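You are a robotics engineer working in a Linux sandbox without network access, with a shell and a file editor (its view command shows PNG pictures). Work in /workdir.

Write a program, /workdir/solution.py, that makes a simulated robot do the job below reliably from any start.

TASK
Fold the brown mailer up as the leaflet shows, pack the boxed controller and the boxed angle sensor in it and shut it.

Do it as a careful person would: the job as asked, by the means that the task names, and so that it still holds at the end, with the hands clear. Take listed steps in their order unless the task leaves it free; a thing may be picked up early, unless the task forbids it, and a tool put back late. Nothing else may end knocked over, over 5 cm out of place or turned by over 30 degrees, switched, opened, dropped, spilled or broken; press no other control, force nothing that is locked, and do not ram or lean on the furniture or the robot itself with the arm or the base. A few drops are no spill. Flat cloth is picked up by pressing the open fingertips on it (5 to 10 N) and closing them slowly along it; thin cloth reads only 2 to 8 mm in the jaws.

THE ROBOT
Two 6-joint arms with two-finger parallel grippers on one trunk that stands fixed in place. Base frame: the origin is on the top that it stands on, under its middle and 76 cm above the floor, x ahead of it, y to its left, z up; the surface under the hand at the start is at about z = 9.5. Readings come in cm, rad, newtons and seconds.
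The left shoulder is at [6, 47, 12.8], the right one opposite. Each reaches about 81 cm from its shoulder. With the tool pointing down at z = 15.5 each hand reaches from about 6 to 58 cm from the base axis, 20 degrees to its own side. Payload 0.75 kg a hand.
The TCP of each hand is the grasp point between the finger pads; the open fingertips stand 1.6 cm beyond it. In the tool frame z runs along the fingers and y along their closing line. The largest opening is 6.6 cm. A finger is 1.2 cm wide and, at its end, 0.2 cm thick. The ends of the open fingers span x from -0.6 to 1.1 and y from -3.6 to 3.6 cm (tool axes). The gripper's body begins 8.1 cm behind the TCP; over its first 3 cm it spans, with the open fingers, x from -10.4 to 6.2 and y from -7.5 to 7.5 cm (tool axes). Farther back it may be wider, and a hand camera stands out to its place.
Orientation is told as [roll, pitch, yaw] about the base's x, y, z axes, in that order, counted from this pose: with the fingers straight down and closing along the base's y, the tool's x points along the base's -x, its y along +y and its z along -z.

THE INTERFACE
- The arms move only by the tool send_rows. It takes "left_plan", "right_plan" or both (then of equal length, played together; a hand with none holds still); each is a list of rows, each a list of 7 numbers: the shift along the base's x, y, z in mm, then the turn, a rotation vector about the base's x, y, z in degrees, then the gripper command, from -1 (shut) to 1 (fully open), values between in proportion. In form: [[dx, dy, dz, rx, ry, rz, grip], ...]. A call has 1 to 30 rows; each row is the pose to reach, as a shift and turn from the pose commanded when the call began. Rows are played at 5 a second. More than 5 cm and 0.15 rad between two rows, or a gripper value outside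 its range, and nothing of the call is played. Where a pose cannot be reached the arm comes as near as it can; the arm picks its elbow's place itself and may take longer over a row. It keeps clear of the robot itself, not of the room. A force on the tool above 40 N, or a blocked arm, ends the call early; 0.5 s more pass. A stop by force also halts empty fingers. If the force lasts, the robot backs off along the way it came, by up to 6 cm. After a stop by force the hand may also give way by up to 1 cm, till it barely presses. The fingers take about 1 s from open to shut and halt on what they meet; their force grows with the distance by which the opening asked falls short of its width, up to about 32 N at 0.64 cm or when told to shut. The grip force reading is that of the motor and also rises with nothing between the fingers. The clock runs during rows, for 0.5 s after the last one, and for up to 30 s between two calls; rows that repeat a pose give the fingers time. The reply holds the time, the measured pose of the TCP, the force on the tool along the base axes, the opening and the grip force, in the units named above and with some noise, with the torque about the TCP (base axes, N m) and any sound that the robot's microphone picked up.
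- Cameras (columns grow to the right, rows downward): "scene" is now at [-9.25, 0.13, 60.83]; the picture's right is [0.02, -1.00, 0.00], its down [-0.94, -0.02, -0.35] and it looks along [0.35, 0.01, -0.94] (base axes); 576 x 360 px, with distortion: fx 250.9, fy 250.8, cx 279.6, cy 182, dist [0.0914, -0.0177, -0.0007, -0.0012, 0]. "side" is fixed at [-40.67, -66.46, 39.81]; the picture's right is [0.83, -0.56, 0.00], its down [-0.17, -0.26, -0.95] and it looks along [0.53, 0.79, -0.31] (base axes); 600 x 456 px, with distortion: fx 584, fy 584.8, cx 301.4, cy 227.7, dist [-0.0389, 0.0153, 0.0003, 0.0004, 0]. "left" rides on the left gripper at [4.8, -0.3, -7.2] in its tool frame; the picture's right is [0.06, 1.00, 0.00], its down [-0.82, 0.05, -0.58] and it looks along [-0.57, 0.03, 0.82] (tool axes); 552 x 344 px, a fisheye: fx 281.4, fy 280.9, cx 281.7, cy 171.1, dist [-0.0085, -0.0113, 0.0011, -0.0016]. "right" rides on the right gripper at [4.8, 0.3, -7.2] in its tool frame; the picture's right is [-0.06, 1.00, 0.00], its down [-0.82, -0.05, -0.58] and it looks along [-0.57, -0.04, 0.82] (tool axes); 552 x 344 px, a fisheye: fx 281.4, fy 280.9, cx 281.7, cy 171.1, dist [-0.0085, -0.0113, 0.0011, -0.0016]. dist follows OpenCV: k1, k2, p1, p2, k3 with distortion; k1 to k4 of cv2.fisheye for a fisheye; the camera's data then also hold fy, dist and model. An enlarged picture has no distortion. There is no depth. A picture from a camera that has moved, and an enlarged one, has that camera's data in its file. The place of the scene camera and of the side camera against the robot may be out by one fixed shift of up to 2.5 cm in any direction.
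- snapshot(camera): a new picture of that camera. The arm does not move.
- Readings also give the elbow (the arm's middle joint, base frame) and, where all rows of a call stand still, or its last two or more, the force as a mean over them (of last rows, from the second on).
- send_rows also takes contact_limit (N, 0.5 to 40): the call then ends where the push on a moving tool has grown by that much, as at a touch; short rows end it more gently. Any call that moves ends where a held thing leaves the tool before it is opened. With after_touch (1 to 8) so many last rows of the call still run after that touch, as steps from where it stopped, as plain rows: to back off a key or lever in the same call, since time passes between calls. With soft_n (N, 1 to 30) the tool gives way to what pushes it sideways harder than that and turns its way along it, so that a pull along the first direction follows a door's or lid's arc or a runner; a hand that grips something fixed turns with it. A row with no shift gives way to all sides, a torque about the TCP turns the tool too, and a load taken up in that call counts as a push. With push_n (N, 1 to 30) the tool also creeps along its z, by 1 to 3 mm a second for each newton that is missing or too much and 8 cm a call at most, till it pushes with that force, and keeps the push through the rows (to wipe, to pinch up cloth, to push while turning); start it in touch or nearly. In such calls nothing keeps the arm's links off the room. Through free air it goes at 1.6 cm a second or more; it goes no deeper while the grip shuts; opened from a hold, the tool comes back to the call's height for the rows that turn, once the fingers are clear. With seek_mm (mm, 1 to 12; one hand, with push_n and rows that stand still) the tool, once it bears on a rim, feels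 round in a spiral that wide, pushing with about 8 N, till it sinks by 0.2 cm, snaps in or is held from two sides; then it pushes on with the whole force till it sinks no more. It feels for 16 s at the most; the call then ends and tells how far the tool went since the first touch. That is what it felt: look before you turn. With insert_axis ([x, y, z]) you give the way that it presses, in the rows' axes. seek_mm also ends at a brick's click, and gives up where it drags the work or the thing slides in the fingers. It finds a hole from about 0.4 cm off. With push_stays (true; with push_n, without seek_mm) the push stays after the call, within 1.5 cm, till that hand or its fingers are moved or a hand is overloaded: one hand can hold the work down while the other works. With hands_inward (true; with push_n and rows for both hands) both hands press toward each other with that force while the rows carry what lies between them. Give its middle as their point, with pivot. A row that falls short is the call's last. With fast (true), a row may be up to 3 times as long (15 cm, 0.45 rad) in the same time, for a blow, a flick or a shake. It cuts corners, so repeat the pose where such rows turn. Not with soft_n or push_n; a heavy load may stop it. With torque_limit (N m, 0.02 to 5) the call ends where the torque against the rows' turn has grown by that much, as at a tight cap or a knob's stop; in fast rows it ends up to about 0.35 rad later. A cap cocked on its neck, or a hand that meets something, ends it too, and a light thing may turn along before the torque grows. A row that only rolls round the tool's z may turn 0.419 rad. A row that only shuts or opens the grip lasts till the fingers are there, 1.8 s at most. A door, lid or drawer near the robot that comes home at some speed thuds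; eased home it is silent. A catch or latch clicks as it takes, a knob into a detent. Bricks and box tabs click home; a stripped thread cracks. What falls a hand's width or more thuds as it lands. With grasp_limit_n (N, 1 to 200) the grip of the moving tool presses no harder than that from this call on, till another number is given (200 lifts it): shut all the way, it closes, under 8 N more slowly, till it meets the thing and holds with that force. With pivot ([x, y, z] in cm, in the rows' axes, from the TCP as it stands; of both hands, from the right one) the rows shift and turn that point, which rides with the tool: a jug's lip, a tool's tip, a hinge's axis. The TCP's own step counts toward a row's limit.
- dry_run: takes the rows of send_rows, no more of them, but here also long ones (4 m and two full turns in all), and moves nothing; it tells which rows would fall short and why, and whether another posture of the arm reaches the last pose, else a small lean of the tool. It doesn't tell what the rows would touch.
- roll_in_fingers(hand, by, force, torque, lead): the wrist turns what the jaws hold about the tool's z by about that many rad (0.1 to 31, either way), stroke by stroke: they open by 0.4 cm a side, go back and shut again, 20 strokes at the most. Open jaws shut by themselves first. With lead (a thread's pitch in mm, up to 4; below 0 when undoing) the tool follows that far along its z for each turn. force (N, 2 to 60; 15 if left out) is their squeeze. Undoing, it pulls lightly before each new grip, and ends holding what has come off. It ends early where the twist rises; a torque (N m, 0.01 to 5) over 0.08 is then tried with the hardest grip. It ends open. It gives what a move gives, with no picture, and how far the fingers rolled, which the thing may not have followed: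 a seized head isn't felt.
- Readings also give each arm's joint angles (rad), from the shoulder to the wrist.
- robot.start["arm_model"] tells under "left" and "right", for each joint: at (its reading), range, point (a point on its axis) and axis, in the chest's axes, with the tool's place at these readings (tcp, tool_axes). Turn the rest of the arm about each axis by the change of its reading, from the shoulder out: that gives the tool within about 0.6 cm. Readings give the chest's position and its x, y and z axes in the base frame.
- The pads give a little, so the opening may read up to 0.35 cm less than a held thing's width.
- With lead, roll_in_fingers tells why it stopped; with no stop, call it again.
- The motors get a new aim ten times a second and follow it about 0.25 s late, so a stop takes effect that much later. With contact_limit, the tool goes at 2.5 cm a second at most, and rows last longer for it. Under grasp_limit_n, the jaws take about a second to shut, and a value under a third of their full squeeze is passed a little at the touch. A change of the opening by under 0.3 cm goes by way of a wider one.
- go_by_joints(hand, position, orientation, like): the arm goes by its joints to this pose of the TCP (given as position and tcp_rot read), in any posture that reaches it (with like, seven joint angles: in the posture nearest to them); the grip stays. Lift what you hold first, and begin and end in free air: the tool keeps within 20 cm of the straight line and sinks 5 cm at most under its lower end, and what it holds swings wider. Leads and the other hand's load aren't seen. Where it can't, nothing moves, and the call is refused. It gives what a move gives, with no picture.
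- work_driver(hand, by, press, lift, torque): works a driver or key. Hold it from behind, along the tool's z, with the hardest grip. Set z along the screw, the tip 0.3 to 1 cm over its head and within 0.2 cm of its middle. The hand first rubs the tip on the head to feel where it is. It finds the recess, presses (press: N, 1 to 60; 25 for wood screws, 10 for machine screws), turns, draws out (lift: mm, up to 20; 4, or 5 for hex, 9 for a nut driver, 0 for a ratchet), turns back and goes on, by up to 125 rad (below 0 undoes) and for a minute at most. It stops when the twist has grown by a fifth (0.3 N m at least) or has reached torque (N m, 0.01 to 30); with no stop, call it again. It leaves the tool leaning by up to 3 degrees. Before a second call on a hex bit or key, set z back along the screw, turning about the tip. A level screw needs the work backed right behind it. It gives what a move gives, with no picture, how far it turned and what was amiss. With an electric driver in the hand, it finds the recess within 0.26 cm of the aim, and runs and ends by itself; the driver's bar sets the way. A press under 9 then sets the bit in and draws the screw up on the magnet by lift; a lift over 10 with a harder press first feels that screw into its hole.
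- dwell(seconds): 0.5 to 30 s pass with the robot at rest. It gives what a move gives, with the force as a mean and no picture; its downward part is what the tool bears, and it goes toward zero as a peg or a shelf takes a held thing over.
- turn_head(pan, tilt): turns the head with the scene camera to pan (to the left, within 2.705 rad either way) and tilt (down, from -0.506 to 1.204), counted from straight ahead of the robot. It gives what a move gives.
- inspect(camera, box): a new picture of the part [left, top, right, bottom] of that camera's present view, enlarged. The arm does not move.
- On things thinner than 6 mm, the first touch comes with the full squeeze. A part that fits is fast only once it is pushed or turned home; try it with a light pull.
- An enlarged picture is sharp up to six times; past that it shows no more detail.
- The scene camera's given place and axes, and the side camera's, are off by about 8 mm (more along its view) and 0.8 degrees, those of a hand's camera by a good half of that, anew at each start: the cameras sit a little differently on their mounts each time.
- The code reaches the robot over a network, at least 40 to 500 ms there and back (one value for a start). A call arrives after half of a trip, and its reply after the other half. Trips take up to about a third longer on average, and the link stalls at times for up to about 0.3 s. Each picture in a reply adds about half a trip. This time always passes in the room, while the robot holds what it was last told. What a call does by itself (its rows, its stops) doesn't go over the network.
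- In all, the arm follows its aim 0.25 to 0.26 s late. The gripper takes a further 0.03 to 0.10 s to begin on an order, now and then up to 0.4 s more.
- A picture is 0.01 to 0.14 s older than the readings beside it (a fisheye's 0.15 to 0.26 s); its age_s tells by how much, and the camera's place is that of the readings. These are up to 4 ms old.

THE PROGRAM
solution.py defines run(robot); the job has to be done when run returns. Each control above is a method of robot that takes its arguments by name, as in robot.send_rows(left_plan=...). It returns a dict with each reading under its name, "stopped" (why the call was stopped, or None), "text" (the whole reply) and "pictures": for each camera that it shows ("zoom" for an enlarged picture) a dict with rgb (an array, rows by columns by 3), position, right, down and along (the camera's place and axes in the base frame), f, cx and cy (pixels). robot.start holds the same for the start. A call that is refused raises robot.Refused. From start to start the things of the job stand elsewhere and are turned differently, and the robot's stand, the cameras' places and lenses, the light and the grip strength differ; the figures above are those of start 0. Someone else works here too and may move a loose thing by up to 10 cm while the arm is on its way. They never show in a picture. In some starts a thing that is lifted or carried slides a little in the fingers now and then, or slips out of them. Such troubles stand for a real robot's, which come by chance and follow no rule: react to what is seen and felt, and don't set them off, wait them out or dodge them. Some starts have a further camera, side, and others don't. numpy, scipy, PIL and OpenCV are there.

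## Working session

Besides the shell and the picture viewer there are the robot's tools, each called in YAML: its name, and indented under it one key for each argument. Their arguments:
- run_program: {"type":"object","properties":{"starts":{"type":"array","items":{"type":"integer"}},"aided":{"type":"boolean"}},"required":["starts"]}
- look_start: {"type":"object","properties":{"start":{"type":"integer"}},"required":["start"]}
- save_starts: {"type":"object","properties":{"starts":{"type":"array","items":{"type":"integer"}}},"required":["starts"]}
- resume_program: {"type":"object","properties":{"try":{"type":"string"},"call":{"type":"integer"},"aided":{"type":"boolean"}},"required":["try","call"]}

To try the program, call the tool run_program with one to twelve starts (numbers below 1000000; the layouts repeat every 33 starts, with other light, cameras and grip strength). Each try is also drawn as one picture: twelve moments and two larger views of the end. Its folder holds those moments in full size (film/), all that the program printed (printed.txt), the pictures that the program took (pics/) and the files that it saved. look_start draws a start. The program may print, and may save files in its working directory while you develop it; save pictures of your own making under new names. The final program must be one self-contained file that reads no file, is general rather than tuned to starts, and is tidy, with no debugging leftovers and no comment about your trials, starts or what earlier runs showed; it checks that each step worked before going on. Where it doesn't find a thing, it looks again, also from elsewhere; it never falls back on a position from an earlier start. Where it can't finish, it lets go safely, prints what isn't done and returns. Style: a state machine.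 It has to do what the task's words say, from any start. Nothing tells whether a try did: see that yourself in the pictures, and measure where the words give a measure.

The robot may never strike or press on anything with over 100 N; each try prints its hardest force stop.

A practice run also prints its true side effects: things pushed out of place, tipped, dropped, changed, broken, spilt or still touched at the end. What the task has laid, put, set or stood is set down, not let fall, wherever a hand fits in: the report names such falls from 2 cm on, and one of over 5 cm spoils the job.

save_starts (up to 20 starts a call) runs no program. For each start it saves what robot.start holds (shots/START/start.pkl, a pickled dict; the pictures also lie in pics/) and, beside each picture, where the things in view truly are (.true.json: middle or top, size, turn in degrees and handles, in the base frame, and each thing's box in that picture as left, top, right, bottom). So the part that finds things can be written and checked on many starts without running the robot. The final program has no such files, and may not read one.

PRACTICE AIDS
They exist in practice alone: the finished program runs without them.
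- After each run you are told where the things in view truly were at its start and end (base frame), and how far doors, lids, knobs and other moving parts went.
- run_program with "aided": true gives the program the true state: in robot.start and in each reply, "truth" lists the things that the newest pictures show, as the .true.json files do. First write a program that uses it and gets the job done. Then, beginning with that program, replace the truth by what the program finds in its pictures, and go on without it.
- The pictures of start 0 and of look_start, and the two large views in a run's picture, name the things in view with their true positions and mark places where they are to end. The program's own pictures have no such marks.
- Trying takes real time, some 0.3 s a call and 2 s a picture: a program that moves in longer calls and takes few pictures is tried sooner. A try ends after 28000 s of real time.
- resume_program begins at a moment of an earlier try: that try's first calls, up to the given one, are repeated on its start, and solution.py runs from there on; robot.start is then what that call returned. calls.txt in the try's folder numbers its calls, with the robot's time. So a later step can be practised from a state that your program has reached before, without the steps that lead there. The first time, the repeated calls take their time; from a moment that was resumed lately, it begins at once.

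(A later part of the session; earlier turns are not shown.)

```bash
cd /workdir && wc -l src/*.py && cat src/a_geometry.py src/c_arms.py
```

```text
  144 src/a_geometry.py
  278 src/b_vision.py
  246 src/c_arms.py
   64 src/d_boxes.py
  120 src/d_eyes.py
  609 src/e_job.py
  155 src/f_pack.py
  137 src/g_shut.py
    5 src/z_run.py
 1758 total
"""Folds a roll-end mailer, packs two boxed parts in it and shuts it.

Lengths are in cm and angles in degrees, except joint angles (rad). The mailer's own axes are u (across, to its
right), v (from the front wall to the lid) and w (up from its floor).
"""
import collections
import contextlib
import copy
import re

import cv2
import numpy as np
from scipy.optimize import least_squares
from scipy.spatial.transform import Rotation

# ---------------------------------------------------------------- vectors and turns


def vec(*values):
    return np.array(values, float)


def unit(v):
    return v / np.maximum(np.linalg.norm(v, axis=-1, keepdims=True), 1e-9)


def sin(degrees):
    return np.sin(np.radians(degrees))


def cos(degrees):
    return np.cos(np.radians(degrees))


def wrap(degrees):
    return (degrees + 180) % 360 - 180


def heading(v):
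    return float(np.degrees(np.arctan2(v[1], v[0])))


def level(degrees):
    return vec(cos(degrees), sin(degrees), 0)


def turn(rotation_vector):
    return cv2.Rodrigues(np.radians(np.asarray(rotation_vector, float)))[0]


def turn_vector(matrix):
    return np.degrees(Rotation.from_matrix(matrix).as_rotvec())


X, Y, Z = np.eye(3)

# ---------------------------------------------------------------- the mailer

CARD = 0.2
HALF_DEPTH = 4.85
WALL = 6.25
EAR_HINGE = 7.92
SIDE_HINGE = 8.2
LID_HINGE = 11.1
TUCK_HINGE = 20.55
TUCK = 5.6
WING_HINGE = 7.24
SIDES = {'left': -1, 'right': 1}


def make_panels():
    """name: (parent, a point on the hinge, the hinge's axis, the outline on the flat blank)."""
    def mirrored(half):
        return half + [(-u, v) for u, v in reversed(half)]

    panels = {
        'floor': (None, (0, 0), (1, 0), mirrored([(8.2, -4.85), (8.2, 4.85)])),
        'front wall': ('floor', (0, -4.85), (-1, 0), mirrored([(7.92, -11.1), (7.92, -4.85)])),
        'back wall': ('floor', (0, 4.85), (1, 0), mirrored([(7.92, 4.85), (7.92, 11.1)])),
        'lid': ('back wall', (0, 11.1), (1, 0), mirrored([(7.24, 11.1), (7.24, 20.55)])),
        'tuck flap': ('lid', (0, 20.55), (1, 0),
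                      mirrored([(6.75, 20.55), (6.75, 24.3), (6.4, 25.3), (5.6, 25.95), (4.7, 26.15)])),
    }
    ear = [(7.92, 5.15), (12.0, 5.15), (12.35, 5.5), (12.35, 9.45), (9.9, 10.75), (7.92, 10.9)]
    wing = [(7.24, 11.3), (8.3, 11.45), (9.4, 11.9), (10.6, 12.8), (11.6, 13.9), (12.55, 15.3), (12.55, 18.1),
            (7.24, 19.9)]
    for side, s in SIDES.items():
        for part, parent, hinge, outline in (
                ('front ear', 'front wall', 7.92, [(u, -v) for u, v in ear]),
                ('back ear', 'back wall', 7.92, ear),
                ('outer wall', 'floor', 8.2, [(8.2, -4.85), (8.8, -5), (14.45, -5), (14.45, 5), (8.8, 5), (8.2, 4.85)]),
                ('wall top', side + ' outer wall', 14.45, [(14.45, -4.63), (15.02, -4.63), (15.02, 4.63), (14.45, 4.63)]),
                ('inner wall', side + ' wall top', 15.02, [(15.02, -4.63), (21.05, -4.33), (21.05, 4.33), (15.02, 4.63)]),
                ('lid wing', 'lid', 7.24, wing)):
            panels[f'{side} {part}'] = (parent, (s * hinge, 0), (0, -s), [(s * u, v) for u, v in outline])
    return panels


PANELS = make_panels()
NAMES = list(PANELS)


class Mailer:
    """Where the middle of the mailer's floor is, how the floor is turned and how far each crease is folded."""

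    def __init__(self, origin, yaw):
        self.origin = vec(origin[0], origin[1], CARD / 2)
        self.axes = turn(yaw * Z)
        self.fold = dict.fromkeys(NAMES[1:], 0.0)

    @property
    def yaw(self):
        return heading(self.axes[:, 0])

    def at(self, u, v, w=0.0):
        return self.origin + self.axes @ vec(u, v, w)

    def along(self, u, v, w=0.0):
        return self.axes @ vec(u, v, w)

    def frames(self):
        """For each panel, the turn and the shift that take points of the flat blank to where they now are."""
        frames = {'floor': (self.axes, self.origin)}
        for name, (parent, pivot, axis, _) in PANELS.items():
            if parent:
                bend, pivot = turn(self.fold[name] * vec(*axis, 0)), vec(*pivot, 0)
                axes, origin = frames[parent]
                frames[name] = (axes @ bend, origin + axes @ (pivot - bend @ pivot))
        return frames

    def on(self, name, u, v, w=0.0):
        axes, origin = self.frames()[name]
        return origin + axes @ vec(u, v, w)

    def folded(self, fold):
        other = copy.deepcopy(self)
        other.fold.update(fold)
        return other

    def placed(self, x, y, yaw, lift=0.0):
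        other = Mailer((x, y), yaw).folded(self.fold)
        other.origin[2] += lift
        return other

# ---------------------------------------------------------------- the arms

HANDS = ('left', 'right')
SHOULDER = {'left': vec(6, 47, 12.8), 'right': vec(6, -47, 12.8)}
JOINT_LOW = vec(-3.0, -1.78, 0.07, -3.0, -1.78, -3.0)
JOINT_HIGH = vec(3.0, 1.19, 3.05, 3.0, 2.15, 3.0)
TOOL_ON_WRIST = np.array([[0, 0, 1.0], [0, 1, 0], [-1, 0, 0]])
TOOL_DOWN = np.diag([-1.0, 1, -1])
FINGERTIP = vec(0.4, 0, 1.62)
OPEN = 6.6


class Failed(Exception):
    """A step did not work."""


class Pose:
    """The point between the fingertips, the tool's axes and the opening of the jaws (below 0: squeezing)."""

    def __init__(self, tip, axes, opening):
        self.tip, self.axes, self.opening = tip, axes, opening

    @property
    def tcp(self):
        return self.tip - self.axes @ FINGERTIP

    def shifted(self, shift):
        return Pose(self.tip + shift, self.axes, self.opening)

    def opened(self, opening):
        return Pose(self.tip, self.axes, opening)

    def back(self, distance):
        return self.shifted(-distance * self.axes[:, 2])

    def at_height(self, z):
        return self.shifted((z - self.tip[2]) * Z)

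    def turned(self, rotation, about):
        return Pose(about + rotation @ (self.tip - about), rotation @ self.axes, self.opening)

    def toward(self, other, t):
        return Pose(self.tip + t * (other.tip - self.tip), turn(t * turn_vector(other.axes @ self.axes.T)) @ self.axes,
                    self.opening + t * (other.opening - self.opening))


def tool_axes(fingers, bulk):
    """The fingers point one way, and the bulky side of the hand, toward which its camera looks, about another."""
    fingers = unit(fingers)
    back = unit((bulk @ fingers) * fingers - bulk)
    return np.stack([back, np.cross(fingers, back), fingers], 1)


def slant(toward, tilt):
    """The direction that points down, tilted toward a heading."""
    return sin(tilt) * level(toward) - cos(tilt) * Z


def about(axis, radians):
    return cv2.Rodrigues(axis * radians)[0]


def forward(hand, q):
    """The TCP and the tool's axes at these joint angles."""
    s = SIDES[hand]
    axes = about(Z, s * q[0]) @ about(Y, q[1])
    elbow = SHOULDER[hand] + axes @ vec(6, 0, 30)
    axes = axes @ about(Y, q[2] - np.pi / 2)
    wrist = elbow + 30 * axes[:, 0]
    axes = axes @ about(X, s * q[3]) @ about(Y, q[4]) @ about(X, s * q[5])
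    return wrist + 20 * axes[:, 0], axes @ TOOL_ON_WRIST


def inverse(hand, tcp, axes, near=None):
    """Joint angles for a pose: the posture nearest to `near`, else the one with the wrist bent down."""
    s = SIDES[hand]
    span = tcp - 20 * axes[:, 2] - SHOULDER[hand]
    azimuth, distance, upper = np.arctan2(span[1], span[0]), np.linalg.norm(span), np.hypot(6, 30)
    if not 3 < distance < upper + 30:
        return None
    rise = np.arcsin(span[2] / distance) + np.arccos((upper ** 2 + distance ** 2 - 900) / (2 * upper * distance))
    shoulder = np.arctan2(30, 6) - rise
    elbow = np.pi - np.arccos((upper ** 2 + 900 - distance ** 2) / (60 * upper)) + np.arctan2(6, 30)
    rest = (about(Z, azimuth) @ about(Y, shoulder + elbow - np.pi / 2)).T @ axes @ TOOL_ON_WRIST.T
    twist, bend, roll = np.arctan2(rest[1, 0], -rest[2, 0]), np.arccos(np.clip(rest[0, 0], -1, 1)), np.arctan2(*rest[0, 1:])
    q = vec(s * azimuth, shoulder, elbow, s * twist, bend, s * roll)
    flipped = (q * [1, 1, 1, 1, -1, 1] + np.pi * vec(1, 1, 1, 2, 1, 2)) % (2 * np.pi) - np.pi
    return flipped if near is not None and abs(flipped - near).sum() < abs(q - near).sum() else q


class Arm:
    """One arm: what it was told, where it truly is, and how to lead it so that sag and friction cancel."""

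    def __init__(self, hand, reply):
        self.hand = hand
        self.zero = np.zeros(6)
        self.drift = np.zeros(6)
        self.read(reply)
        self.anchor(forward(hand, self.joints), OPEN)

    def read(self, reply):
        def get(name):
            return np.array(reply[f'{self.hand}_{name}'], float)

        rough = np.delete(get('joint angles'), 2)
        fine = inverse(self.hand, get('position'), Rotation.from_euler('xyz', get('tcp_rot')).as_matrix() @ TOOL_DOWN, rough)
        self.joints = rough if fine is None or abs(fine - rough).max() > 0.05 else fine
        self.width, self.force = float(get('grip_width')), get('ft_force')

    def pose_at(self, joints, opening):
        tcp, axes = forward(self.hand, joints + self.zero)
        return Pose(tcp + axes @ FINGERTIP, axes, opening)

    @property
    def pose(self):
        return self.pose_at(self.joints, self.width)

    def calibrate(self, zero):
        self.zero = zero
        self.aim = self.pose_at(self.aim_joints, self.aim.opening)

    def joints_for(self, pose, near=None):
        """The joint readings at which the hand truly has this pose, or None where it is out of reach."""
        q = inverse(self.hand, pose.tcp, pose.axes, near)
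        if q is None:
            return None
        within = np.clip(q - self.zero, JOINT_LOW, JOINT_HIGH)
        return within if abs(q - self.zero - within).max() < 0.04 else None

    def slack(self, q):
        """How far each joint sags from its command, and how far friction lets it stay off that."""
        tcp, axes = forward(self.hand, q)
        radius = np.linalg.norm((tcp - 10 * axes[:, 2] - SHOULDER[self.hand])[:2])
        return vec(0, 0.5 * radius, 4.5, -1.5, 3, 0) / 1000, vec(3, 5 + 0.27 * radius, 8.5, 2.5, 4, 3) / 1000

    def anchor(self, command, opening):
        self.command, self.aim_joints = command, self.joints
        self.aim = self.pose_at(self.joints, opening)
        told = inverse(self.hand, *command, self.joints)
        sag, friction = self.slack(self.joints)
        self.way = np.zeros(6) if told is None else np.clip((sag + told - self.joints) / friction, -1, 1)

    def lead(self, pose):
        """Takes a pose as the next aim and gives the TCP and axes to command for it."""
        q = self.joints_for(pose, self.aim_joints)
        if q is None or abs(q - self.aim_joints).max() > 1.2:
            raise Failed(f'the {self.hand} hand cannot reach {np.round(pose.tip, 1)}')
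        self.way = np.clip(self.way + (q - self.aim_joints) / 0.002, -1, 1)
        self.aim, self.aim_joints = pose, q
        sag, friction = self.slack(q)
        self.command = forward(self.hand, q - sag - self.drift + friction * self.way)
        return self.command


class Hands:
    """Moves both arms along true poses."""

    def __init__(self, robot):
        self.robot = robot
        self.arms = {hand: Arm(hand, robot.start) for hand in HANDS}
        self.heard = ''
        self.holder = None

    def __getitem__(self, hand):
        return self.arms[hand]

    def take(self, reply):
        for arm in self.arms.values():
            arm.read(reply)
        self.heard += reply['text']

    def reset(self, hand):
        """Makes the commanded pose known again; the hand must be in free air."""
        arm = self.arms[hand]
        tcp, axes = forward(hand, arm.joints)
        self.take(self.robot.go_by_joints(hand=hand, position=tcp.tolist(), like=np.insert(arm.joints, 2, 0).tolist(),
                                          orientation=Rotation.from_matrix(axes @ TOOL_DOWN).as_euler('xyz').tolist()))
        arm.anchor((tcp, axes), arm.aim.opening)

    def move(self, speed=2.5, hold=0, free=True, fast=False, **paths):
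        """Leads each named hand through its pose or poses, at most `speed` cm a row; `free` if nothing is touched."""
        paths = {hand: path if isinstance(path, list) else [path] for hand, path in paths.items()}
        rows = {hand: [self.arms[hand].aim] for hand in paths}
        for i in range(max(map(len, paths.values()))):
            legs = {hand: (rows[hand][-1], path[min(i, len(path) - 1)]) for hand, path in paths.items()}
            count = max(max(np.linalg.norm(b.tip - a.tip) / speed, abs(b.opening - a.opening) / 1.5, 0.5,
                            np.linalg.norm(turn_vector(b.axes @ a.axes.T)) / (12 if fast else 5.5)) for a, b in legs.values())
            count = int(np.ceil(count - 1e-6))
            for hand, (a, b) in legs.items():
                rows[hand] += [a.toward(b, (k + 1) / count) for k in range(count)]
        rows = {hand: poses[1:] + poses[-1:] * hold for hand, poses in rows.items()}
        for hand, poses in rows.items():
            trial = copy.deepcopy(self.arms[hand])
            for pose in poses:
                trial.lead(pose)
        first, count = 0, len(next(iter(rows.values())))
        aims = {hand: [arm.aim] * count for hand, arm in self.arms.items()}
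        for _ in range(25):
            played = self.play({hand: poses[first:first + 30] for hand, poses in rows.items()}, free, fast)
            first += played
            if first >= count:
                return
            if played < 30:
                rows = {**aims, **rows}
        raise Failed('the move was stopped again and again')

    def play(self, rows, free, fast):
        """Sends one call's rows and tells how many were played; card slipping past idle fingers only interrupts them."""
        plans, before = {}, {hand: self.arms[hand].joints for hand in rows}
        for hand, poses in rows.items():
            arm = self.arms[hand]
            origin, start_axes = arm.command
            plans[hand + '_plan'] = [
                [*(10 * (tcp - origin)).tolist(), *turn_vector(axes @ start_axes.T).tolist(),
                 float(np.clip(2 * pose.opening / OPEN - 1, -1, 1))] for pose in poses for tcp, axes in [arm.lead(pose)]]
        reply = self.robot.send_rows(**plans, fast=fast)
        self.take(reply)
        if any(float(gap) > 1 for gap in re.findall(r'short by ([\d.]+) cm', reply['text'])):
            raise Failed('an arm fell short of its aim')
        if not reply['stopped']:
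            for hand in rows if free else ():
                arm = self.arms[hand]
                arm.drift += 0.35 * (arm.joints - arm.aim_joints) * (abs(arm.joints - before[hand]) > 0.004)
            return 30
        for hand, arm in self.arms.items():
            arm.anchor(forward(hand, arm.joints), arm.aim.opening)
        slipped = re.search(r'row (\d+) \((\w+) hand\): the held thing left', reply['stopped'])
        if not slipped or slipped[2] == self.holder:
            raise Failed(f'the move was stopped: {reply["stopped"]}')
        return int(slipped[1]) - 1

    def swing(self, hand, goal):
        """The poses along which a hand gets to a goal by turning each joint evenly."""
        arm = self.arms[hand]
        end = arm.joints_for(goal)
        if end is None:
            raise Failed(f'the {hand} hand cannot reach {np.round(goal.tip, 1)}')
        fine = [arm.pose_at(arm.aim_joints + t * (end - arm.aim_joints), goal.opening) for t in np.linspace(0, 1, 41)]
        effort = np.cumsum([0] + [max(np.linalg.norm(b.tip - a.tip) / 4.6, np.linalg.norm(turn_vector(b.axes @ a.axes.T)) / 11)
                                  for a, b in zip(fine, fine[1:])])
        shares = np.interp(np.linspace(0, effort[-1], int(effort[-1]) + 2)[1:], effort, np.linspace(0, 1, 41))
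        return [arm.pose_at(arm.aim_joints + t * (end - arm.aim_joints), goal.opening) for t in shares[:-1]] + [goal]

    def travel(self, **goals):
        self.move(speed=5, hold=1, fast=True, **{hand: self.swing(hand, goal) for hand, goal in goals.items()})
```

```bash
cd /workdir && cat src/e_job.py
```

```text
# ---------------------------------------------------------------- the job

HIGH = 24.0
SHUT = -0.7
PARKED = {'left': Pose(vec(19, 31, HIGH), tool_axes(-Z, -Y), OPEN), 'right': Pose(vec(14, -17, 22), tool_axes(-Z, X), OPEN)}
HUB = vec(13, -15, 12)
SHELF = 24.5
PACKING = (13, 11.8, 20)
SHUTTING = (14, 14.5, 168)
LOOKOUT = Pose(vec(14, -3, 12), tool_axes(slant(90, 20), Y), OPEN)
FINGER_RIM = np.array([(x, y, -6.5) for x in (-2.3, 2.3) for y in (-5.9, 5.9)])
HAND_RIM = np.array([(-11.3, 2.3, -12), (-11.3, -2.3, -12), (5.8, 0, -9.7), (0, 7.5, -10), (0, -7.5, -10)])
BERTHS = {'controller': 1.2, 'angle sensor': -3.0}
CHECKPOINTS = {
    'wake': ('find the mailer', ()),
    'survey': ('find the mailer', ()),
    'bring_to_edge': ('fold the front wall', ('front wall',)),
    'turn_to_back': ('fold the back wall', ('back wall', 'front wall')),
    'turn_to_side': ('fold the side walls', ('{} outer wall', '{} inner wall', '{} front ear', '{} back ear', 'front wall')),
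    'turn_to_pack': ('pack both boxed parts', ()),
    'hold_tuck': ('fold the wings and the tuck flap', ('{} lid wing', 'tuck flap')),
    'lean_lid': ('shut the lid', ('lid', 'tuck flap')),
}
SURVEY = {'left': ((0, 0, -90), (-10, 35, 180), (-20, 35, 60), (0, 0, 0)), 'right': ((90, 10, 90), (100, 35, 0), (80, 35, 170))}


class Job:
    """The states of the job. Each is a method that does one step, checks it and gives the name of the next state."""

    def __init__(self, robot):
        self.robot = robot
        self.hands = Hands(robot)
        self.eyes = Eyes(robot, self.hands)
        self.mailer = None
        self.edge = None
        self.hold = None
        self.side = 'left'
        self.unpacked = list(PARCELS)
        self.load = None
        self.source = None
        self.checkpoint = 'wake'
        self.tries = collections.Counter()

    def step(self, state):
        """Runs a state. One that fails leads to a retreat, a fresh look and another try from the last checkpoint."""
        if state in CHECKPOINTS:
            self.checkpoint = state
        try:
            return getattr(self, state)()
        except (Failed, self.robot.Refused) as trouble:
            print(f'{state}: {trouble}')
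            SAY('FAILED', state, trouble)
            return 'recover' if self.may_try('recover', 5) else 'give_up'

    def may_try(self, what, limit):
        """Counts one more try of something at this stage of the job, and tells whether that is within the limit."""
        key = (what, self.checkpoint, self.side, len(self.unpacked))
        self.tries[key] += 1
        return self.tries[key] <= limit

    def look(self, loose=None, leeway=2.5, **how):
        """Finds the mailer anew; it must lie within `leeway` of where it was expected."""
        before, self.mailer = self.mailer, self.eyes.look(self.mailer, loose or {}, **how)
        if not self.lies_at((*before.origin[:2], before.yaw), leeway):
            raise Failed('the mailer is not where it should be')
        return self.mailer

    def lies_at(self, station, leeway=2.0):
        return np.linalg.norm(self.mailer.origin[:2] - station[:2]) < leeway and abs(wrap(self.mailer.yaw - station[2])) < 4 * leeway

    def expect(self, name, least):
        if self.mailer.fold[name] < least:
            raise Failed(f'the {name} stays at {self.mailer.fold[name]:.0f} degrees')

    def retreat(self, hand):
        """Frees a hand of the mailer, draws it back the way its fingers point and parks it."""
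        arm = self.hands[hand]
        if self.hold and self.hold[0] == hand:
            self.let_go()
        elif arm.aim.tip[2] < 20:
            pose = arm.pose.opened(arm.aim.opening)
            if 0.07 < arm.width < 1.2 or (arm.width > arm.aim.opening + 0.3 and not (hand == 'right' and self.load)):
                pose = pose.opened(min(OPEN, arm.width + 1.5))
            self.hands.move(speed=1.5, free=False, **{hand: [pose, self.within_reach(hand, pose.back(5))]})
        self.rise(hand)
        self.hands.reset(hand)
        self.park(hand)

    def recover(self):
        if self.load and not self.has_load():
            self.load = self.hands.holder = None
        for hand in sorted(HANDS, key=lambda hand: self.hands.holder == hand):
            self.retreat(hand)
        if self.checkpoint not in ('wake', 'survey'):
            self.look({name.format(self.side): 15 for name in CHECKPOINTS[self.checkpoint][1]}, np.inf)
        return self.checkpoint

    def give_up(self):
        tasks = [task for task, _ in CHECKPOINTS.values()]
        print('Not done:', ', '.join(dict.fromkeys(tasks[list(CHECKPOINTS).index(self.checkpoint):])))
        for hand in HANDS:
            with contextlib.suppress(Failed, self.robot.Refused):
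                self.retreat(hand)
        if self.load and self.has_load():
            with contextlib.suppress(Failed, self.robot.Refused):
                self.relay(self.source.back(9).opened(self.hands['right'].aim.opening))
                self.set_down(self.source)
        return 'done'

    def rise(self, hand):
        self.hands.move(speed=3.5, **{hand: self.above(hand, self.hands[hand].aim)})

    def above(self, hand, pose):
        """The pose lifted clear of the mailer, and straightened or drawn toward the shoulder if the arm needs that."""
        pose = pose.at_height(max(pose.tip[2], HIGH if hand == 'left' else 14))
        if hand == 'left':
            pose = pose.shifted(max(0, 17 - pose.tip[1], 17 - pose.back(12).tip[1]) * Y)
        for _ in range(40):
            joints = self.hands[hand].joints_for(pose)
            if np.linalg.norm(pose.back(21.6).tip - SHOULDER[hand]) > 58.5:
                pose = pose.shifted(0.5 * SIDES[hand] * -Y)
            elif joints is None or joints[4] > JOINT_HIGH[4] - 0.08:
                pose = pose.turned(turn(2 * unit(np.cross(Z, pose.axes[:, 2]))), pose.tip)
        return pose

    def within_reach(self, hand, pose):
        """The pose, leant about its tip toward the shoulder as far as the arm needs that."""
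        for _ in range(30):
            wrist = pose.back(21.6).tip - SHOULDER[hand]
            if np.linalg.norm(wrist) > 59.3:
                pose = pose.turned(turn(unit(np.cross(pose.axes[:, 2], wrist))), pose.tip)
        return pose

    def park(self, hand):
        self.approach(hand, PARKED[hand].opened(self.hands[hand].aim.opening) if hand == 'right' and self.load else PARKED[hand])

    def wake(self):
        for hand in HANDS:
            self.hands.reset(hand)
        self.hands.move(speed=3.5, **{hand: self.hands[hand].aim.shifted(-7 * X + Z) for hand in HANDS})
        self.hands.travel(**PARKED)
        self.hands.take(self.robot.turn_head(pan=0.15, tilt=1.2))
        return 'survey'

    def survey(self):
        """Finds the flat blank, and uses it as the target by which to calibrate the cameras and the arms."""
        eyes = self.eyes
        eyes.scene_fix = (np.zeros(3), np.zeros(3))
        wide = eyes.wide()
        blank = search(Mailer((9, 19), -90), wide, 15, 180)
        close = eyes.close(np.array([blank.at(u, v) for u, v in ((22, 6), (22, -6), (-22, 6), (-22, -6), (0, 28), (0, -13))]))
        placed, _, agree, share = eyes.place_camera(blank, close, blank.origin, [np.zeros(3)])
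        if share < 0.7 or agree < 150:
            raise Failed('the flat blank is not to be found')
        shots, shifts, middle = [], {hand: [] for hand in HANDS}, blank.at(0, 4) * [1, 1, 0]
        for hand in HANDS:
            for toward, tilt, bulk in SURVEY[hand]:
                self.hands.travel(**{hand: self.viewpoint(hand, middle, tool_axes(slant(toward, tilt), level(bulk)))})
                arm, given = self.hands[hand], eyes.snapshot(hand)
                shift = mount_shift(given, *forward(hand, arm.joints))
                shifts[hand] += [] if shift is None else [shift]
                pose = arm.pose
                guess = eyes.mounted(hand, given, arm.joints, arm.zero, eyes.mount[hand])
                seen, covariance, agree, share = eyes.place_camera(blank, guess, pose.tip, [a * pose.axes[:, 2] for a in (0, -6, 6)])
                if share > 0.7 and agree > 70:
                    weight = np.linalg.cholesky(np.linalg.inv(covariance + np.diag([0.06] * 3 + [0.25] * 3) ** 2)).T
                    shots.append((hand, arm.joints, given, seen, pose.tip, weight))
            self.park(hand)
        if min(sum(shot[0] == hand for shot in shots) for hand in HANDS) < 2:
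            raise Failed('the hands did not get a good view of the blank')
        self.mailer = eyes.solve(blank, (close, placed), shots, shifts)
        self.look(leeway=0.4)
        self.edge = table_edge(eyes.wide())
        return 'bring_to_edge'

    def viewpoint(self, hand, target, axes):
        """A pose within reach from which the hand's camera looks at the target, or as near to it as may be."""
        sight = axes @ unit(vec(-0.45, 0, 0.9))
        tip = target + 13 * sight / sight[2]
        tip[:2] = np.clip(tip[:2], (-8, 14), (22, 28)) if hand == 'left' else np.clip(tip[:2], (12, -5), (17, 14))
        pose = Pose(tip, axes, OPEN)
        while np.linalg.norm(pose.back(21.6).tip - SHOULDER[hand]) > 57:
            pose = pose.shifted(-Y)
        return pose

    # ---- holding the mailer

    def approach(self, hand, pose):
        """Goes over the mailer to a pose beside or above it."""
        self.rise(hand)
        route = self.hands.swing(hand, self.above(hand, pose))
        self.hands.move(speed=5, hold=1, fast=True, **{hand: [self.above(hand, step) for step in route]})

    def wall_pose(self, hand, mailer, name, along, bulk, lean=0, depth=3.0):
        """The pose that holds a standing wall from above, `along` its top from the middle."""
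        axes, _ = mailer.frames()[name]
        if name == 'front wall':
            tip, down, run = mailer.on(name, along, -HALF_DEPTH - WALL + depth), axes[:, 1], axes[:, 0]
        elif name == 'tuck flap':
            tip, down, run = mailer.on(name, along, TUCK_HINGE + TUCK - depth), -axes[:, 1], axes[:, 0]
        else:
            s = SIDES[name.split()[0]]
            tip, down, run = mailer.on(name, s * (SIDE_HINGE + WALL - depth), along, 0.28), -s * axes[:, 0], axes[:, 1]
        return Pose(tip, tool_axes(cos(lean) * down + sin(lean) * run, bulk * run), SHUT)

    def take_hold(self, hand, name, along, bulk, lean=0, depth=3.0):
        def pose():
            return self.wall_pose(hand, self.mailer, name, along, bulk, lean, depth)

        def over():
            return self.within_reach(hand, pose().back(5).opened(3.6))

        self.approach(hand, over())
        self.look()
        self.hands.move(**{hand: over()})
        self.hands.move(speed=1.5, **{hand: pose().opened(3.6)})
        self.hands.move(hold=2, free=False, **{hand: pose()})
        self.note_hold(hand, name)

    def note_hold(self, hand, name):
        SHOW('hold', hand)
        if self.hands[hand].width < 0.07:
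            raise Failed(f'the {hand} hand has not got the {name}')
        axes, origin = self.mailer.frames()[name]
        pose = self.hands[hand].pose
        self.hands.holder = hand
        self.hold = (hand, name, Pose((pose.tip - origin) @ axes, axes.T @ pose.axes, SHUT))

    def holding(self, mailer):
        """Where the holding hand must be for the mailer to lie like this."""
        _, name, local = self.hold
        axes, origin = mailer.frames()[name]
        return Pose(origin + axes @ local.tip, axes @ local.axes, SHUT)

    def carry(self, path, speed=2.0):
        self.hands.move(speed=speed, free=False, **{self.hold[0]: [self.holding(mailer) for mailer in path]})
        self.mailer = path[-1]

    def slide(self, *stations, lift=0.15):
        """Slides the held mailer to the last station (x, y, yaw, fold of the front wall), by way of those still ahead."""
        def lying(station, lift):
            return self.mailer.placed(*station[:3], lift).folded({'front wall': station[3]})

        end = stations[-1][2]
        middle = (stations[0][2] + end) / 2
        path, here = [], vec(*self.mailer.origin[:2], middle + wrap(self.mailer.yaw - middle), self.mailer.fold['front wall'])
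        for station in [station for station in stations if abs(station[2] - end) < abs(here[2] - end) + 15]:
            station = np.r_[station, here[len(station):]]
            count = int(abs(station - here)[2:].max() / 5) + 1
            path += [lying(here + (station - here) * k / count, lift) for k in range(count + 1)]
            here = station
        self.carry(path + [lying(here, 0)])

    def bring(self, grip, *stations, lift=0.15):
        """Has the left hand put the mailer at the last station, unless it lies there already."""
        while self.hold or not self.lies_at(stations[-1]):
            if not self.may_try('bring', 8):
                raise Failed('the mailer does not go where it is led')
            if not self.hold:
                self.take_hold('left', *grip)
            self.slide(*stations, lift=lift)
            self.let_go()
            self.park('left')
            self.look({'front wall': 9, 'back wall': 4, 'lid': 4, 'tuck flap': 4})

    def let_go(self):
        hand = self.hold[0]
        arm = self.hands[hand]
        pose = self.within_reach(hand, arm.aim.shifted(max(0, arm.pose.tip[2] - arm.aim.tip[2]) * Z))
        self.hands.holder = self.hold = None
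        clear = self.within_reach(hand, pose.opened(4.4).back(5.5))
        self.hands.move(free=False, **{hand: [pose, pose.opened(1.2), pose.opened(2), pose.opened(4.4), clear]})
        self.rise(hand)

    def pressing(self, hand, pose, depth):
        """The aim at which the soft arm presses straight down at this pose, giving by that much."""
        return pose.shifted(depth * (0.45 * unit((SHOULDER[hand] - pose.tip) * [1, 1, 0]) - Z))

    def press(self, hand, pose, depth):
        """Comes down on card that lies on the table until the arm gives by about that much."""
        arm = self.hands[hand]
        self.hands.move(**{hand: pose.shifted(1.2 * Z)})
        for _ in range(4):
            self.hands.move(speed=0.5, free=False, hold=1, **{hand: pose.shifted(-depth * Z)})
            SHOW('press', hand)
            if arm.pose.tip[2] - arm.aim.tip[2] > 0.55 * depth:
                return
            pose = pose.shifted(-0.15 * Z)
        raise Failed(f'the {hand} hand felt nothing under it')

    # ---- front and back wall

    def front_grip(self):
        return -3.0 if self.mailer.yaw > -90 else 3.0

    def way_to_edge(self):
        return vec(self.edge, 20, CARD / 2) - self.mailer.at(self.front_grip(), -6.4)

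    def bring_to_edge(self):
        """Drags the blank under a fingertip until its front wall juts over the table's edge."""
        way = self.way_to_edge()
        if self.mailer.fold['front wall'] > 42:
            return 'crease_front'
        if abs(way[0]) < 1.2 * abs(sin(self.mailer.yaw)) and abs(way[1]) < 3:
            return 'raise_front'
        if not self.may_try('drag', 8):
< truncated lines 307-342 >
...   self.look({'front wall': 4}, held=True)
        self.note_hold('left', 'front wall')
        return 'crease_front'

    def crease_front(self):
        """Bends the front wall well past upright, since it springs back."""
        if not self.hold:
            self.take_hold('left', 'front wall', 0, 1)
        self.slide((3, 19.5, 0), (3, 19.5, -90), (3, 19.5, -90, 141), (3, 19.5, -90, 100))
        return 'turn_to_back'

    def turn_to_back(self):
        self.bring(('front wall', 0, 1), (3, 19.5, -90), (3, 19.5, 30, 100), (min(9.5, self.edge + 22), 22.5, 90, 68))
        if self.mailer.fold['back wall'] > 76:
            return 'turn_to_side'
        return 'crease_front' if self.mailer.fold['front wall'] < 50 and self.may_try('crease', 1) else 'fold_back'

    def fold_back(self):
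        """The right hand pins a side flap; the left one swings the lid over and presses the back wall's crease in."""
        def pin():
            return Pose(self.mailer.at(-16.5, 1.5, 0.2), tool_axes(slant(145, 38), level(55)), SHUT)

        def behind(angle, v, tilt):
            ahead = self.mailer.yaw - 90
            tip = self.mailer.folded({'back wall': angle}).on('back wall', -3, v, -0.5)
            return Pose(tip, tool_axes(slant(ahead, tilt), level(ahead)), SHUT)

        def at_lid(angle):
            return behind(angle, 24, np.interp(angle, (70, 140), (45, 10)))

        def at_wall(angle):
            return behind(angle, 10.2, np.interp(angle, (95, 140), (55, 10)))

        first = self.mailer.fold['back wall'] - 11

        def outside():
            return behind(first, 28.5, 45) if first < 20 else at_lid(first - 8)

        self.approach('left', outside())
        self.approach('right', pin())
        self.look()
        self.press('right', pin(), 0.9)
        self.hands.move(speed=3.5, left=[outside().shifted(self.mailer.along(0, 1, 7)), outside()])
        self.hands.move(speed=1.8, free=False, hold=1, left=[at_lid(angle) for angle in np.r_[first:146:5]])
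        self.mailer = self.mailer.folded({'back wall': 136, 'lid': 9})
        self.look({'back wall': 8, 'lid': 8, 'tuck flap': 6})
        self.hands.move(speed=1.2, free=False, left=[at_lid(144), behind(141, 19, 10), behind(140, 14, 10)]
                        + [at_wall(140)])
        self.hands.move(speed=0.3, free=False, left=[at_wall(angle) for angle in (148, 157)])
        SHOW('crease', 'left')
        depth = 0
        while self.hands['left'].pose.tip[2] > 2.4 and depth < 3 and self.hands['left'].force[2] < 32:
            depth += min(0.5, self.hands['left'].pose.tip[2] - 2.15)
            self.hands.move(speed=0.25, free=False, left=self.pressing('left', at_wall(157), depth))
            SHOW('crease', 'left')
        self.hands.move(speed=1.5, free=False, left=[at_wall(angle) for angle in np.r_[156:84:-8]] + [at_wall(84).back(4)])
        self.hands.move(free=False, right=pin().back(4))
        self.park('right')
        self.hands.move(speed=3.5, left=self.hands['left'].aim.shifted(self.mailer.along(0, 2.5, 0)))
        self.rise('left')
        self.mailer = self.mailer.folded({'back wall': 91, 'lid': 0, 'tuck flap': 0, 'left back ear': -27, 'right back ear': -27})
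        self.look({'back wall': 10, 'front wall': 12, 'lid': 5, 'tuck flap': 4, 'left back ear': 9, 'right back ear': 9})
        self.expect('back wall', 76)
        return 'turn_to_side'

    # ---- the side walls

    def turn_to_side(self):
        if self.side == 'left':
            self.bring(('front wall', 3, -1), (8.5, 18, 40, 82), (8.8, 15.2, -14, 78))
        else:
            self.bring(('left outer wall', -1, -1, 6), (9.5, 20.5, -10), (9, 21, 30), (11.5, 20, 70), (10.5, 15, 120), (10.8, 10.4, 153))
        return 'check_side' if self.mailer.fold[f'{self.side} outer wall'] > 78 else 'hold_for_side'

    def hold_for_side(self):
        if self.side == 'left':
            self.take_hold('right', 'front wall', 6, 1, -8, 2.5)
            self.slide((9, 16.9, -12, 82))
        else:
            self.take_hold('right', 'left outer wall', -2, -1)
            self.slide((10.5, 10.6, 152))
        self.hands.move(speed=0.5, free=False, right=self.pressing('right', self.hands['right'].aim, 1.1))
        SHOW('bear', 'right')
        self.look({'front wall': 5})
        return 'fold_ear'

    def come_to(self, pose):
        """Brings the left hand to a pose in free air: straight if it is at work nearby, else from above."""
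        if self.hands['left'].aim.tip[2] > 20:
            self.approach('left', pose)
        self.hands.move(speed=3, left=pose)

    def ear_pose(self, wall, angle):
        """The shut hand with its fingertips on an ear's outer face; they climb, so that the ear does not dig in."""
        s, k = SIDES[self.side], 1 if wall == 'back' else -1
        tip = self.mailer.at(s * (EAR_HINGE + 3.1 * cos(angle) + 0.4 * sin(angle)), k * (HALF_DEPTH - 3.1 * sin(angle) + 0.4 * cos(angle)),
                             np.interp(angle, (20, 120), (0.9, 1.7)))
        swing = np.interp(angle, (50, 130), (0, 22 if wall == 'back' else -10))
        fingers = slant(heading(self.mailer.along(-s * cos(swing), sin(swing))), 54)
        return Pose(tip, tool_axes(fingers, self.mailer.along(0, 0.2 * (wall == 'front'), 1)), SHUT)

    def fold_ear(self):
        """Pushes the next ear in, far enough for it to stay across the mailer's open end."""
        wall = next((wall for wall in ('front', 'back') if self.mailer.fold[f'{self.side} {wall} ear'] < 62), None)
        if not wall or not self.may_try('ear', 6):
            return 'raise_side' if self.mailer.fold[f'{self.side} outer wall'] < 25 else 'straighten_back'
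        name, away = f'{self.side} {wall} ear', self.mailer.along(SIDES[self.side] * 4.5, 0, 2.5)
        rest = self.mailer.fold[name]
        start = self.ear_pose(wall, rest - 35).shifted(self.mailer.along(0, max(0, -rest / 40) * (1 if wall == 'back' else -1)))
        self.come_to(start.shifted(away))
        self.hands.move(speed=3, left=start)
        sweep = np.linspace(rest - 15, 168 if wall == 'back' else 163, 13)
        self.hands.move(speed=0.8, free=False, hold=1, left=[self.ear_pose(wall, angle) for angle in sweep])
        SHOW('ear', 'left')
        self.hands.move(speed=1.2, free=False, left=[self.ear_pose(wall, angle) for angle in np.r_[140:59:-20]]
                        + [self.ear_pose(wall, 60).shifted(away)])
        self.mailer = self.mailer.folded({name: 82})
        self.look({name: 20, f'{wall} wall': 5}, hands=['left'])
        return 'fold_ear'

    def across(self, inner, outer):
        """The pose with its two fingertips at these points (u, w) of the side in hand, leaning away from the lid."""
        s = SIDES[self.side]
        tilt = np.degrees(np.arctan2(inner[1] - outer[1], outer[0] - inner[0]))
        v, lean = (-1.0, 11) if self.side == 'left' else (0.4, np.interp(tilt, (28, 45), (27, 8)))
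        inner, outer = self.mailer.at(s * inner[0], v, inner[1]), self.mailer.at(s * outer[0], v, outer[1])
        fingers = self.mailer.along(-s * sin(tilt) * cos(lean), sin(lean), -cos(tilt) * cos(lean))
        return Pose((inner + outer) / 2, tool_axes(fingers, self.mailer.along(0, s)), np.linalg.norm(inner - outer))

    def raise_side(self):
        """Lifts the mailer a little to get a finger under the side flap, and swings that flap upright."""
        def scoop(u, w):
            return self.across((u - OPEN * cos(45), w + OPEN * sin(45)), (u, w))

        def arc(angle):
            return scoop(SIDE_HINGE + 11 * cos(angle) + 0.1 * sin(angle), 11 * sin(angle) - 0.1 * cos(angle))

        down = self.hands['right'].aim
        if self.hands['left'].aim.tip[2] > 20:
            self.approach('left', scoop(23, 10))
        self.hands.move(speed=3.5, left=Pose(scoop(23, 10).tip, self.hands['left'].aim.axes, SHUT))
        self.hands.travel(left=scoop(23, 10))
        self.hands.move(speed=3.5, left=scoop(23, 0.9))
        tipped = down.turned(turn(self.mailer.along(0, -8)), self.mailer.at(-SIDE_HINGE, 0)).shifted(2.6 * Z)
        self.hands.move(speed=1, free=False, right=down.shifted(5 * Z) if self.side == 'left' else tipped)
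        self.hands.move(speed=1.5, free=False, left=[scoop(19.3, 0.9), scoop(19.1, 2.2)])
        self.hands.move(speed=1, free=False, right=down)
        self.hands.move(speed=1.5, free=False, left=[arc(angle) for angle in np.r_[15:104:8]])
        SHOW('up')
        self.hands.move(speed=2, free=False, left=[arc(angle) for angle in np.r_[85:34:-10]] + [arc(35).back(5)])
        self.mailer = self.mailer.folded({f'{self.side} outer wall': 42})
        self.look({f'{self.side} outer wall': 20, 'back wall': 6}, hands=['left'])
        self.expect(f'{self.side} outer wall', 25)
        return 'straighten_back'

    def straighten_back(self):
        """Nudges the lid forward by its wing, for a back wall that leans outward lifts its ear into the roll's way."""
        axes, v = self.across((0, 1), (1, 0)).axes, 7.6

        def at(u, v, w):
            return Pose(self.mailer.at(u, v, w), axes, SHUT)

        if self.side == 'left' and self.mailer.fold['back wall'] < 85:
            self.come_to(at(-17, 0, 13))
            self.hands.move(speed=3, left=[at(-16, 10.5, 13), at(-10.5, 10.5, 11)])
            for _ in range(5):
                self.hands.move(speed=0.8, free=False, left=[at(-10.5, v, 11), at(-10.5, 10.5, 11)])
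                self.mailer = self.mailer.folded({'back wall': 85})
                angle = self.look({'back wall': 6, 'left outer wall': 9}).fold['back wall']
                if angle > 85.5:
                    break
                v -= (87.5 - angle) / 3.3
            self.hands.move(speed=3, left=[at(-16, 10.5, 13), at(-19, 2, 13)])
        return 'roll_side'

    def on_flap(self, outer, top, inner, reach=18.4):
        """The point (u, w) on the back of the inner wall, with the side's three creases at these angles."""
        side, s = self.side, SIDES[self.side]
        mailer = self.mailer.folded({f'{side} outer wall': outer, f'{side} wall top': top, f'{side} inner wall': inner})
        local = (mailer.on(f'{side} inner wall', s * reach, 0, -0.2) - mailer.origin) @ mailer.axes
        return vec(s * local[0], local[2])

    def pinch(self, u, w):
        """One fingertip at (u, w) inside the mailer, and the other at the outer face of the upright side wall."""
        return self.across((u, w), (SIDE_HINGE + 0.15, w + 0.08 * (SIDE_HINGE + 0.15 - u)))

    def roll_side(self):
        """One finger rolls the flap over the ears and leads its edge down, while the other backs the outer wall."""
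        side, fold = self.side, self.mailer.fold
        first, curl = max(6, fold[f'{side} outer wall'] - 16), fold[f'{side} wall top'] + fold[f'{side} inner wall']

        def push(outer, top, inner, tilt, opening):
            point = self.on_flap(outer, max(top, curl - inner), inner)
            return self.across(point, point + opening * vec(cos(tilt), -sin(tilt)))

        def cup(outer):
            point = vec(SIDE_HINGE + 4.2 * cos(outer) + 0.15 * sin(outer), 4.2 * sin(outer) - 0.15 * cos(outer))
            return self.across(point + OPEN * vec(-cos(45), sin(45)), point)

        def straddle(inner, reach, height):
            return self.across(self.on_flap(90, 90, inner, reach), (SIDE_HINGE + 0.15, height))

        if curl < 50:
            raising = [push(angle, 0, 0, 45, 0.3) for angle in np.linspace(first, 82, 6)]
            rolling = [push(92, 5, 5, 45, 1.5), push(92, 30, 6, 45, 3), push(92, 55, 7, 42, 4.5), push(92, 80, 8, 36, 5.6)]
        else:
            raising, rolling = [cup(angle) for angle in np.linspace(first, 82, 6)], []
        self.come_to(raising[0].shifted(self.mailer.along(SIDES[side] * 5.5 * cos(first), 0, 4.5 * sin(first))))
        self.hands.move(speed=1.5, left=raising[0])
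        self.hands.move(speed=1, free=False, left=raising[1:])
        if side == 'left':
            upright = turn((fold['front wall'] - 89.5) * self.mailer.along(1, 0))
            pose = self.hands['right'].aim.turned(upright, self.mailer.at(0, -HALF_DEPTH, -1.1))
            self.hands.move(speed=0.5, free=False, right=self.within_reach('right', pose))
        self.hands.move(speed=1, free=False, left=rolling + [straddle(10, 18.4, 3.2)])
        if side == 'right':
            self.let_go()
            self.park('right')
        path = [straddle(25, 19, 3), straddle(40, 19.6, 2.4), straddle(55, 20, 1.7)]
        path += [self.pinch(*point) for point in ((5.2, 1.4), (5.8, 1.5), (6.3, 1.9), (6.8, 2.4), (7.3, 2.8))]
        self.hands.heard = ''
        self.hands.move(speed=1, free=False, left=path)
        parts = ('outer wall', 'wall top', 'inner wall', 'front ear', 'back ear')
        self.mailer = self.mailer.folded({'front wall': 87, **{f'{side} {part}': 90 for part in parts}})
        return 'lock_side'

    def lock_side(self):
        """Squeezes the doubled wall and draws it down until its tab clicks into the floor, then presses it home."""
        arm, grip = self.hands['left'], self.pinch(7.7, 2.8)
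        if arm.aim.tip[2] > 20:
            self.come_to(grip.opened(3.6).back(5.5))
            self.hands.move(speed=1, free=False, left=grip.opened(3.6))
        self.hands.move(speed=1, free=False, hold=2, left=grip.opened(0.55))
        SHOW('squeezed', 'left')
        thickness = arm.width
        if not 0.6 < thickness < 1.1:
            raise Failed(f'the {self.side} wall is not doubled')
        for squeeze in (0.23, 0.29, 0.18, 0.33):
            if 'click' in self.hands.heard:
                break
            firm = grip.opened(thickness - squeeze)
            self.hands.move(speed=1, free=False, hold=2, left=[grip.opened(1), firm])
            self.hands.move(speed=0.5, free=False, hold=1, left=self.pressing('left', firm, 1.5))
            SHOW('dragged', 'left')
            self.hands.move(free=False, left=[arm.pose.opened(firm.opening), arm.pose.opened(1)])
        top = arm.pose.opened(SHUT).at_height(CARD / 2 + WALL + 0.1).shifted(self.mailer.along(0, -0.6))
        over = top.shifted(1.5 * Z)
        self.hands.move(speed=1.5, free=False, left=[arm.pose.opened(3), over.opened(3)])
        self.hands.move(hold=2, left=over)
        self.hands.move(speed=0.5, free=False, hold=2, left=top.shifted(-0.5 * Z))
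        SHOW('pressed', 'left')
        self.hands.move(free=False, left=[over, over.back(4)])
        self.rise('left')
        if self.hold:
            self.let_go()
            self.park('right')
        return 'check_side'

    def check_side(self):
        self.look({f'{self.side} outer wall': 10, 'front wall': 9, 'back wall': 9})
        self.expect(f'{self.side} outer wall', 78)
        if 'click' not in self.hands.heard and self.may_try('lock', 2):
            return 'lock_side'
        if self.side == 'right':
            return 'turn_to_pack'
        self.side = 'right'
        self.hands.heard = ''
        return 'turn_to_side'
```

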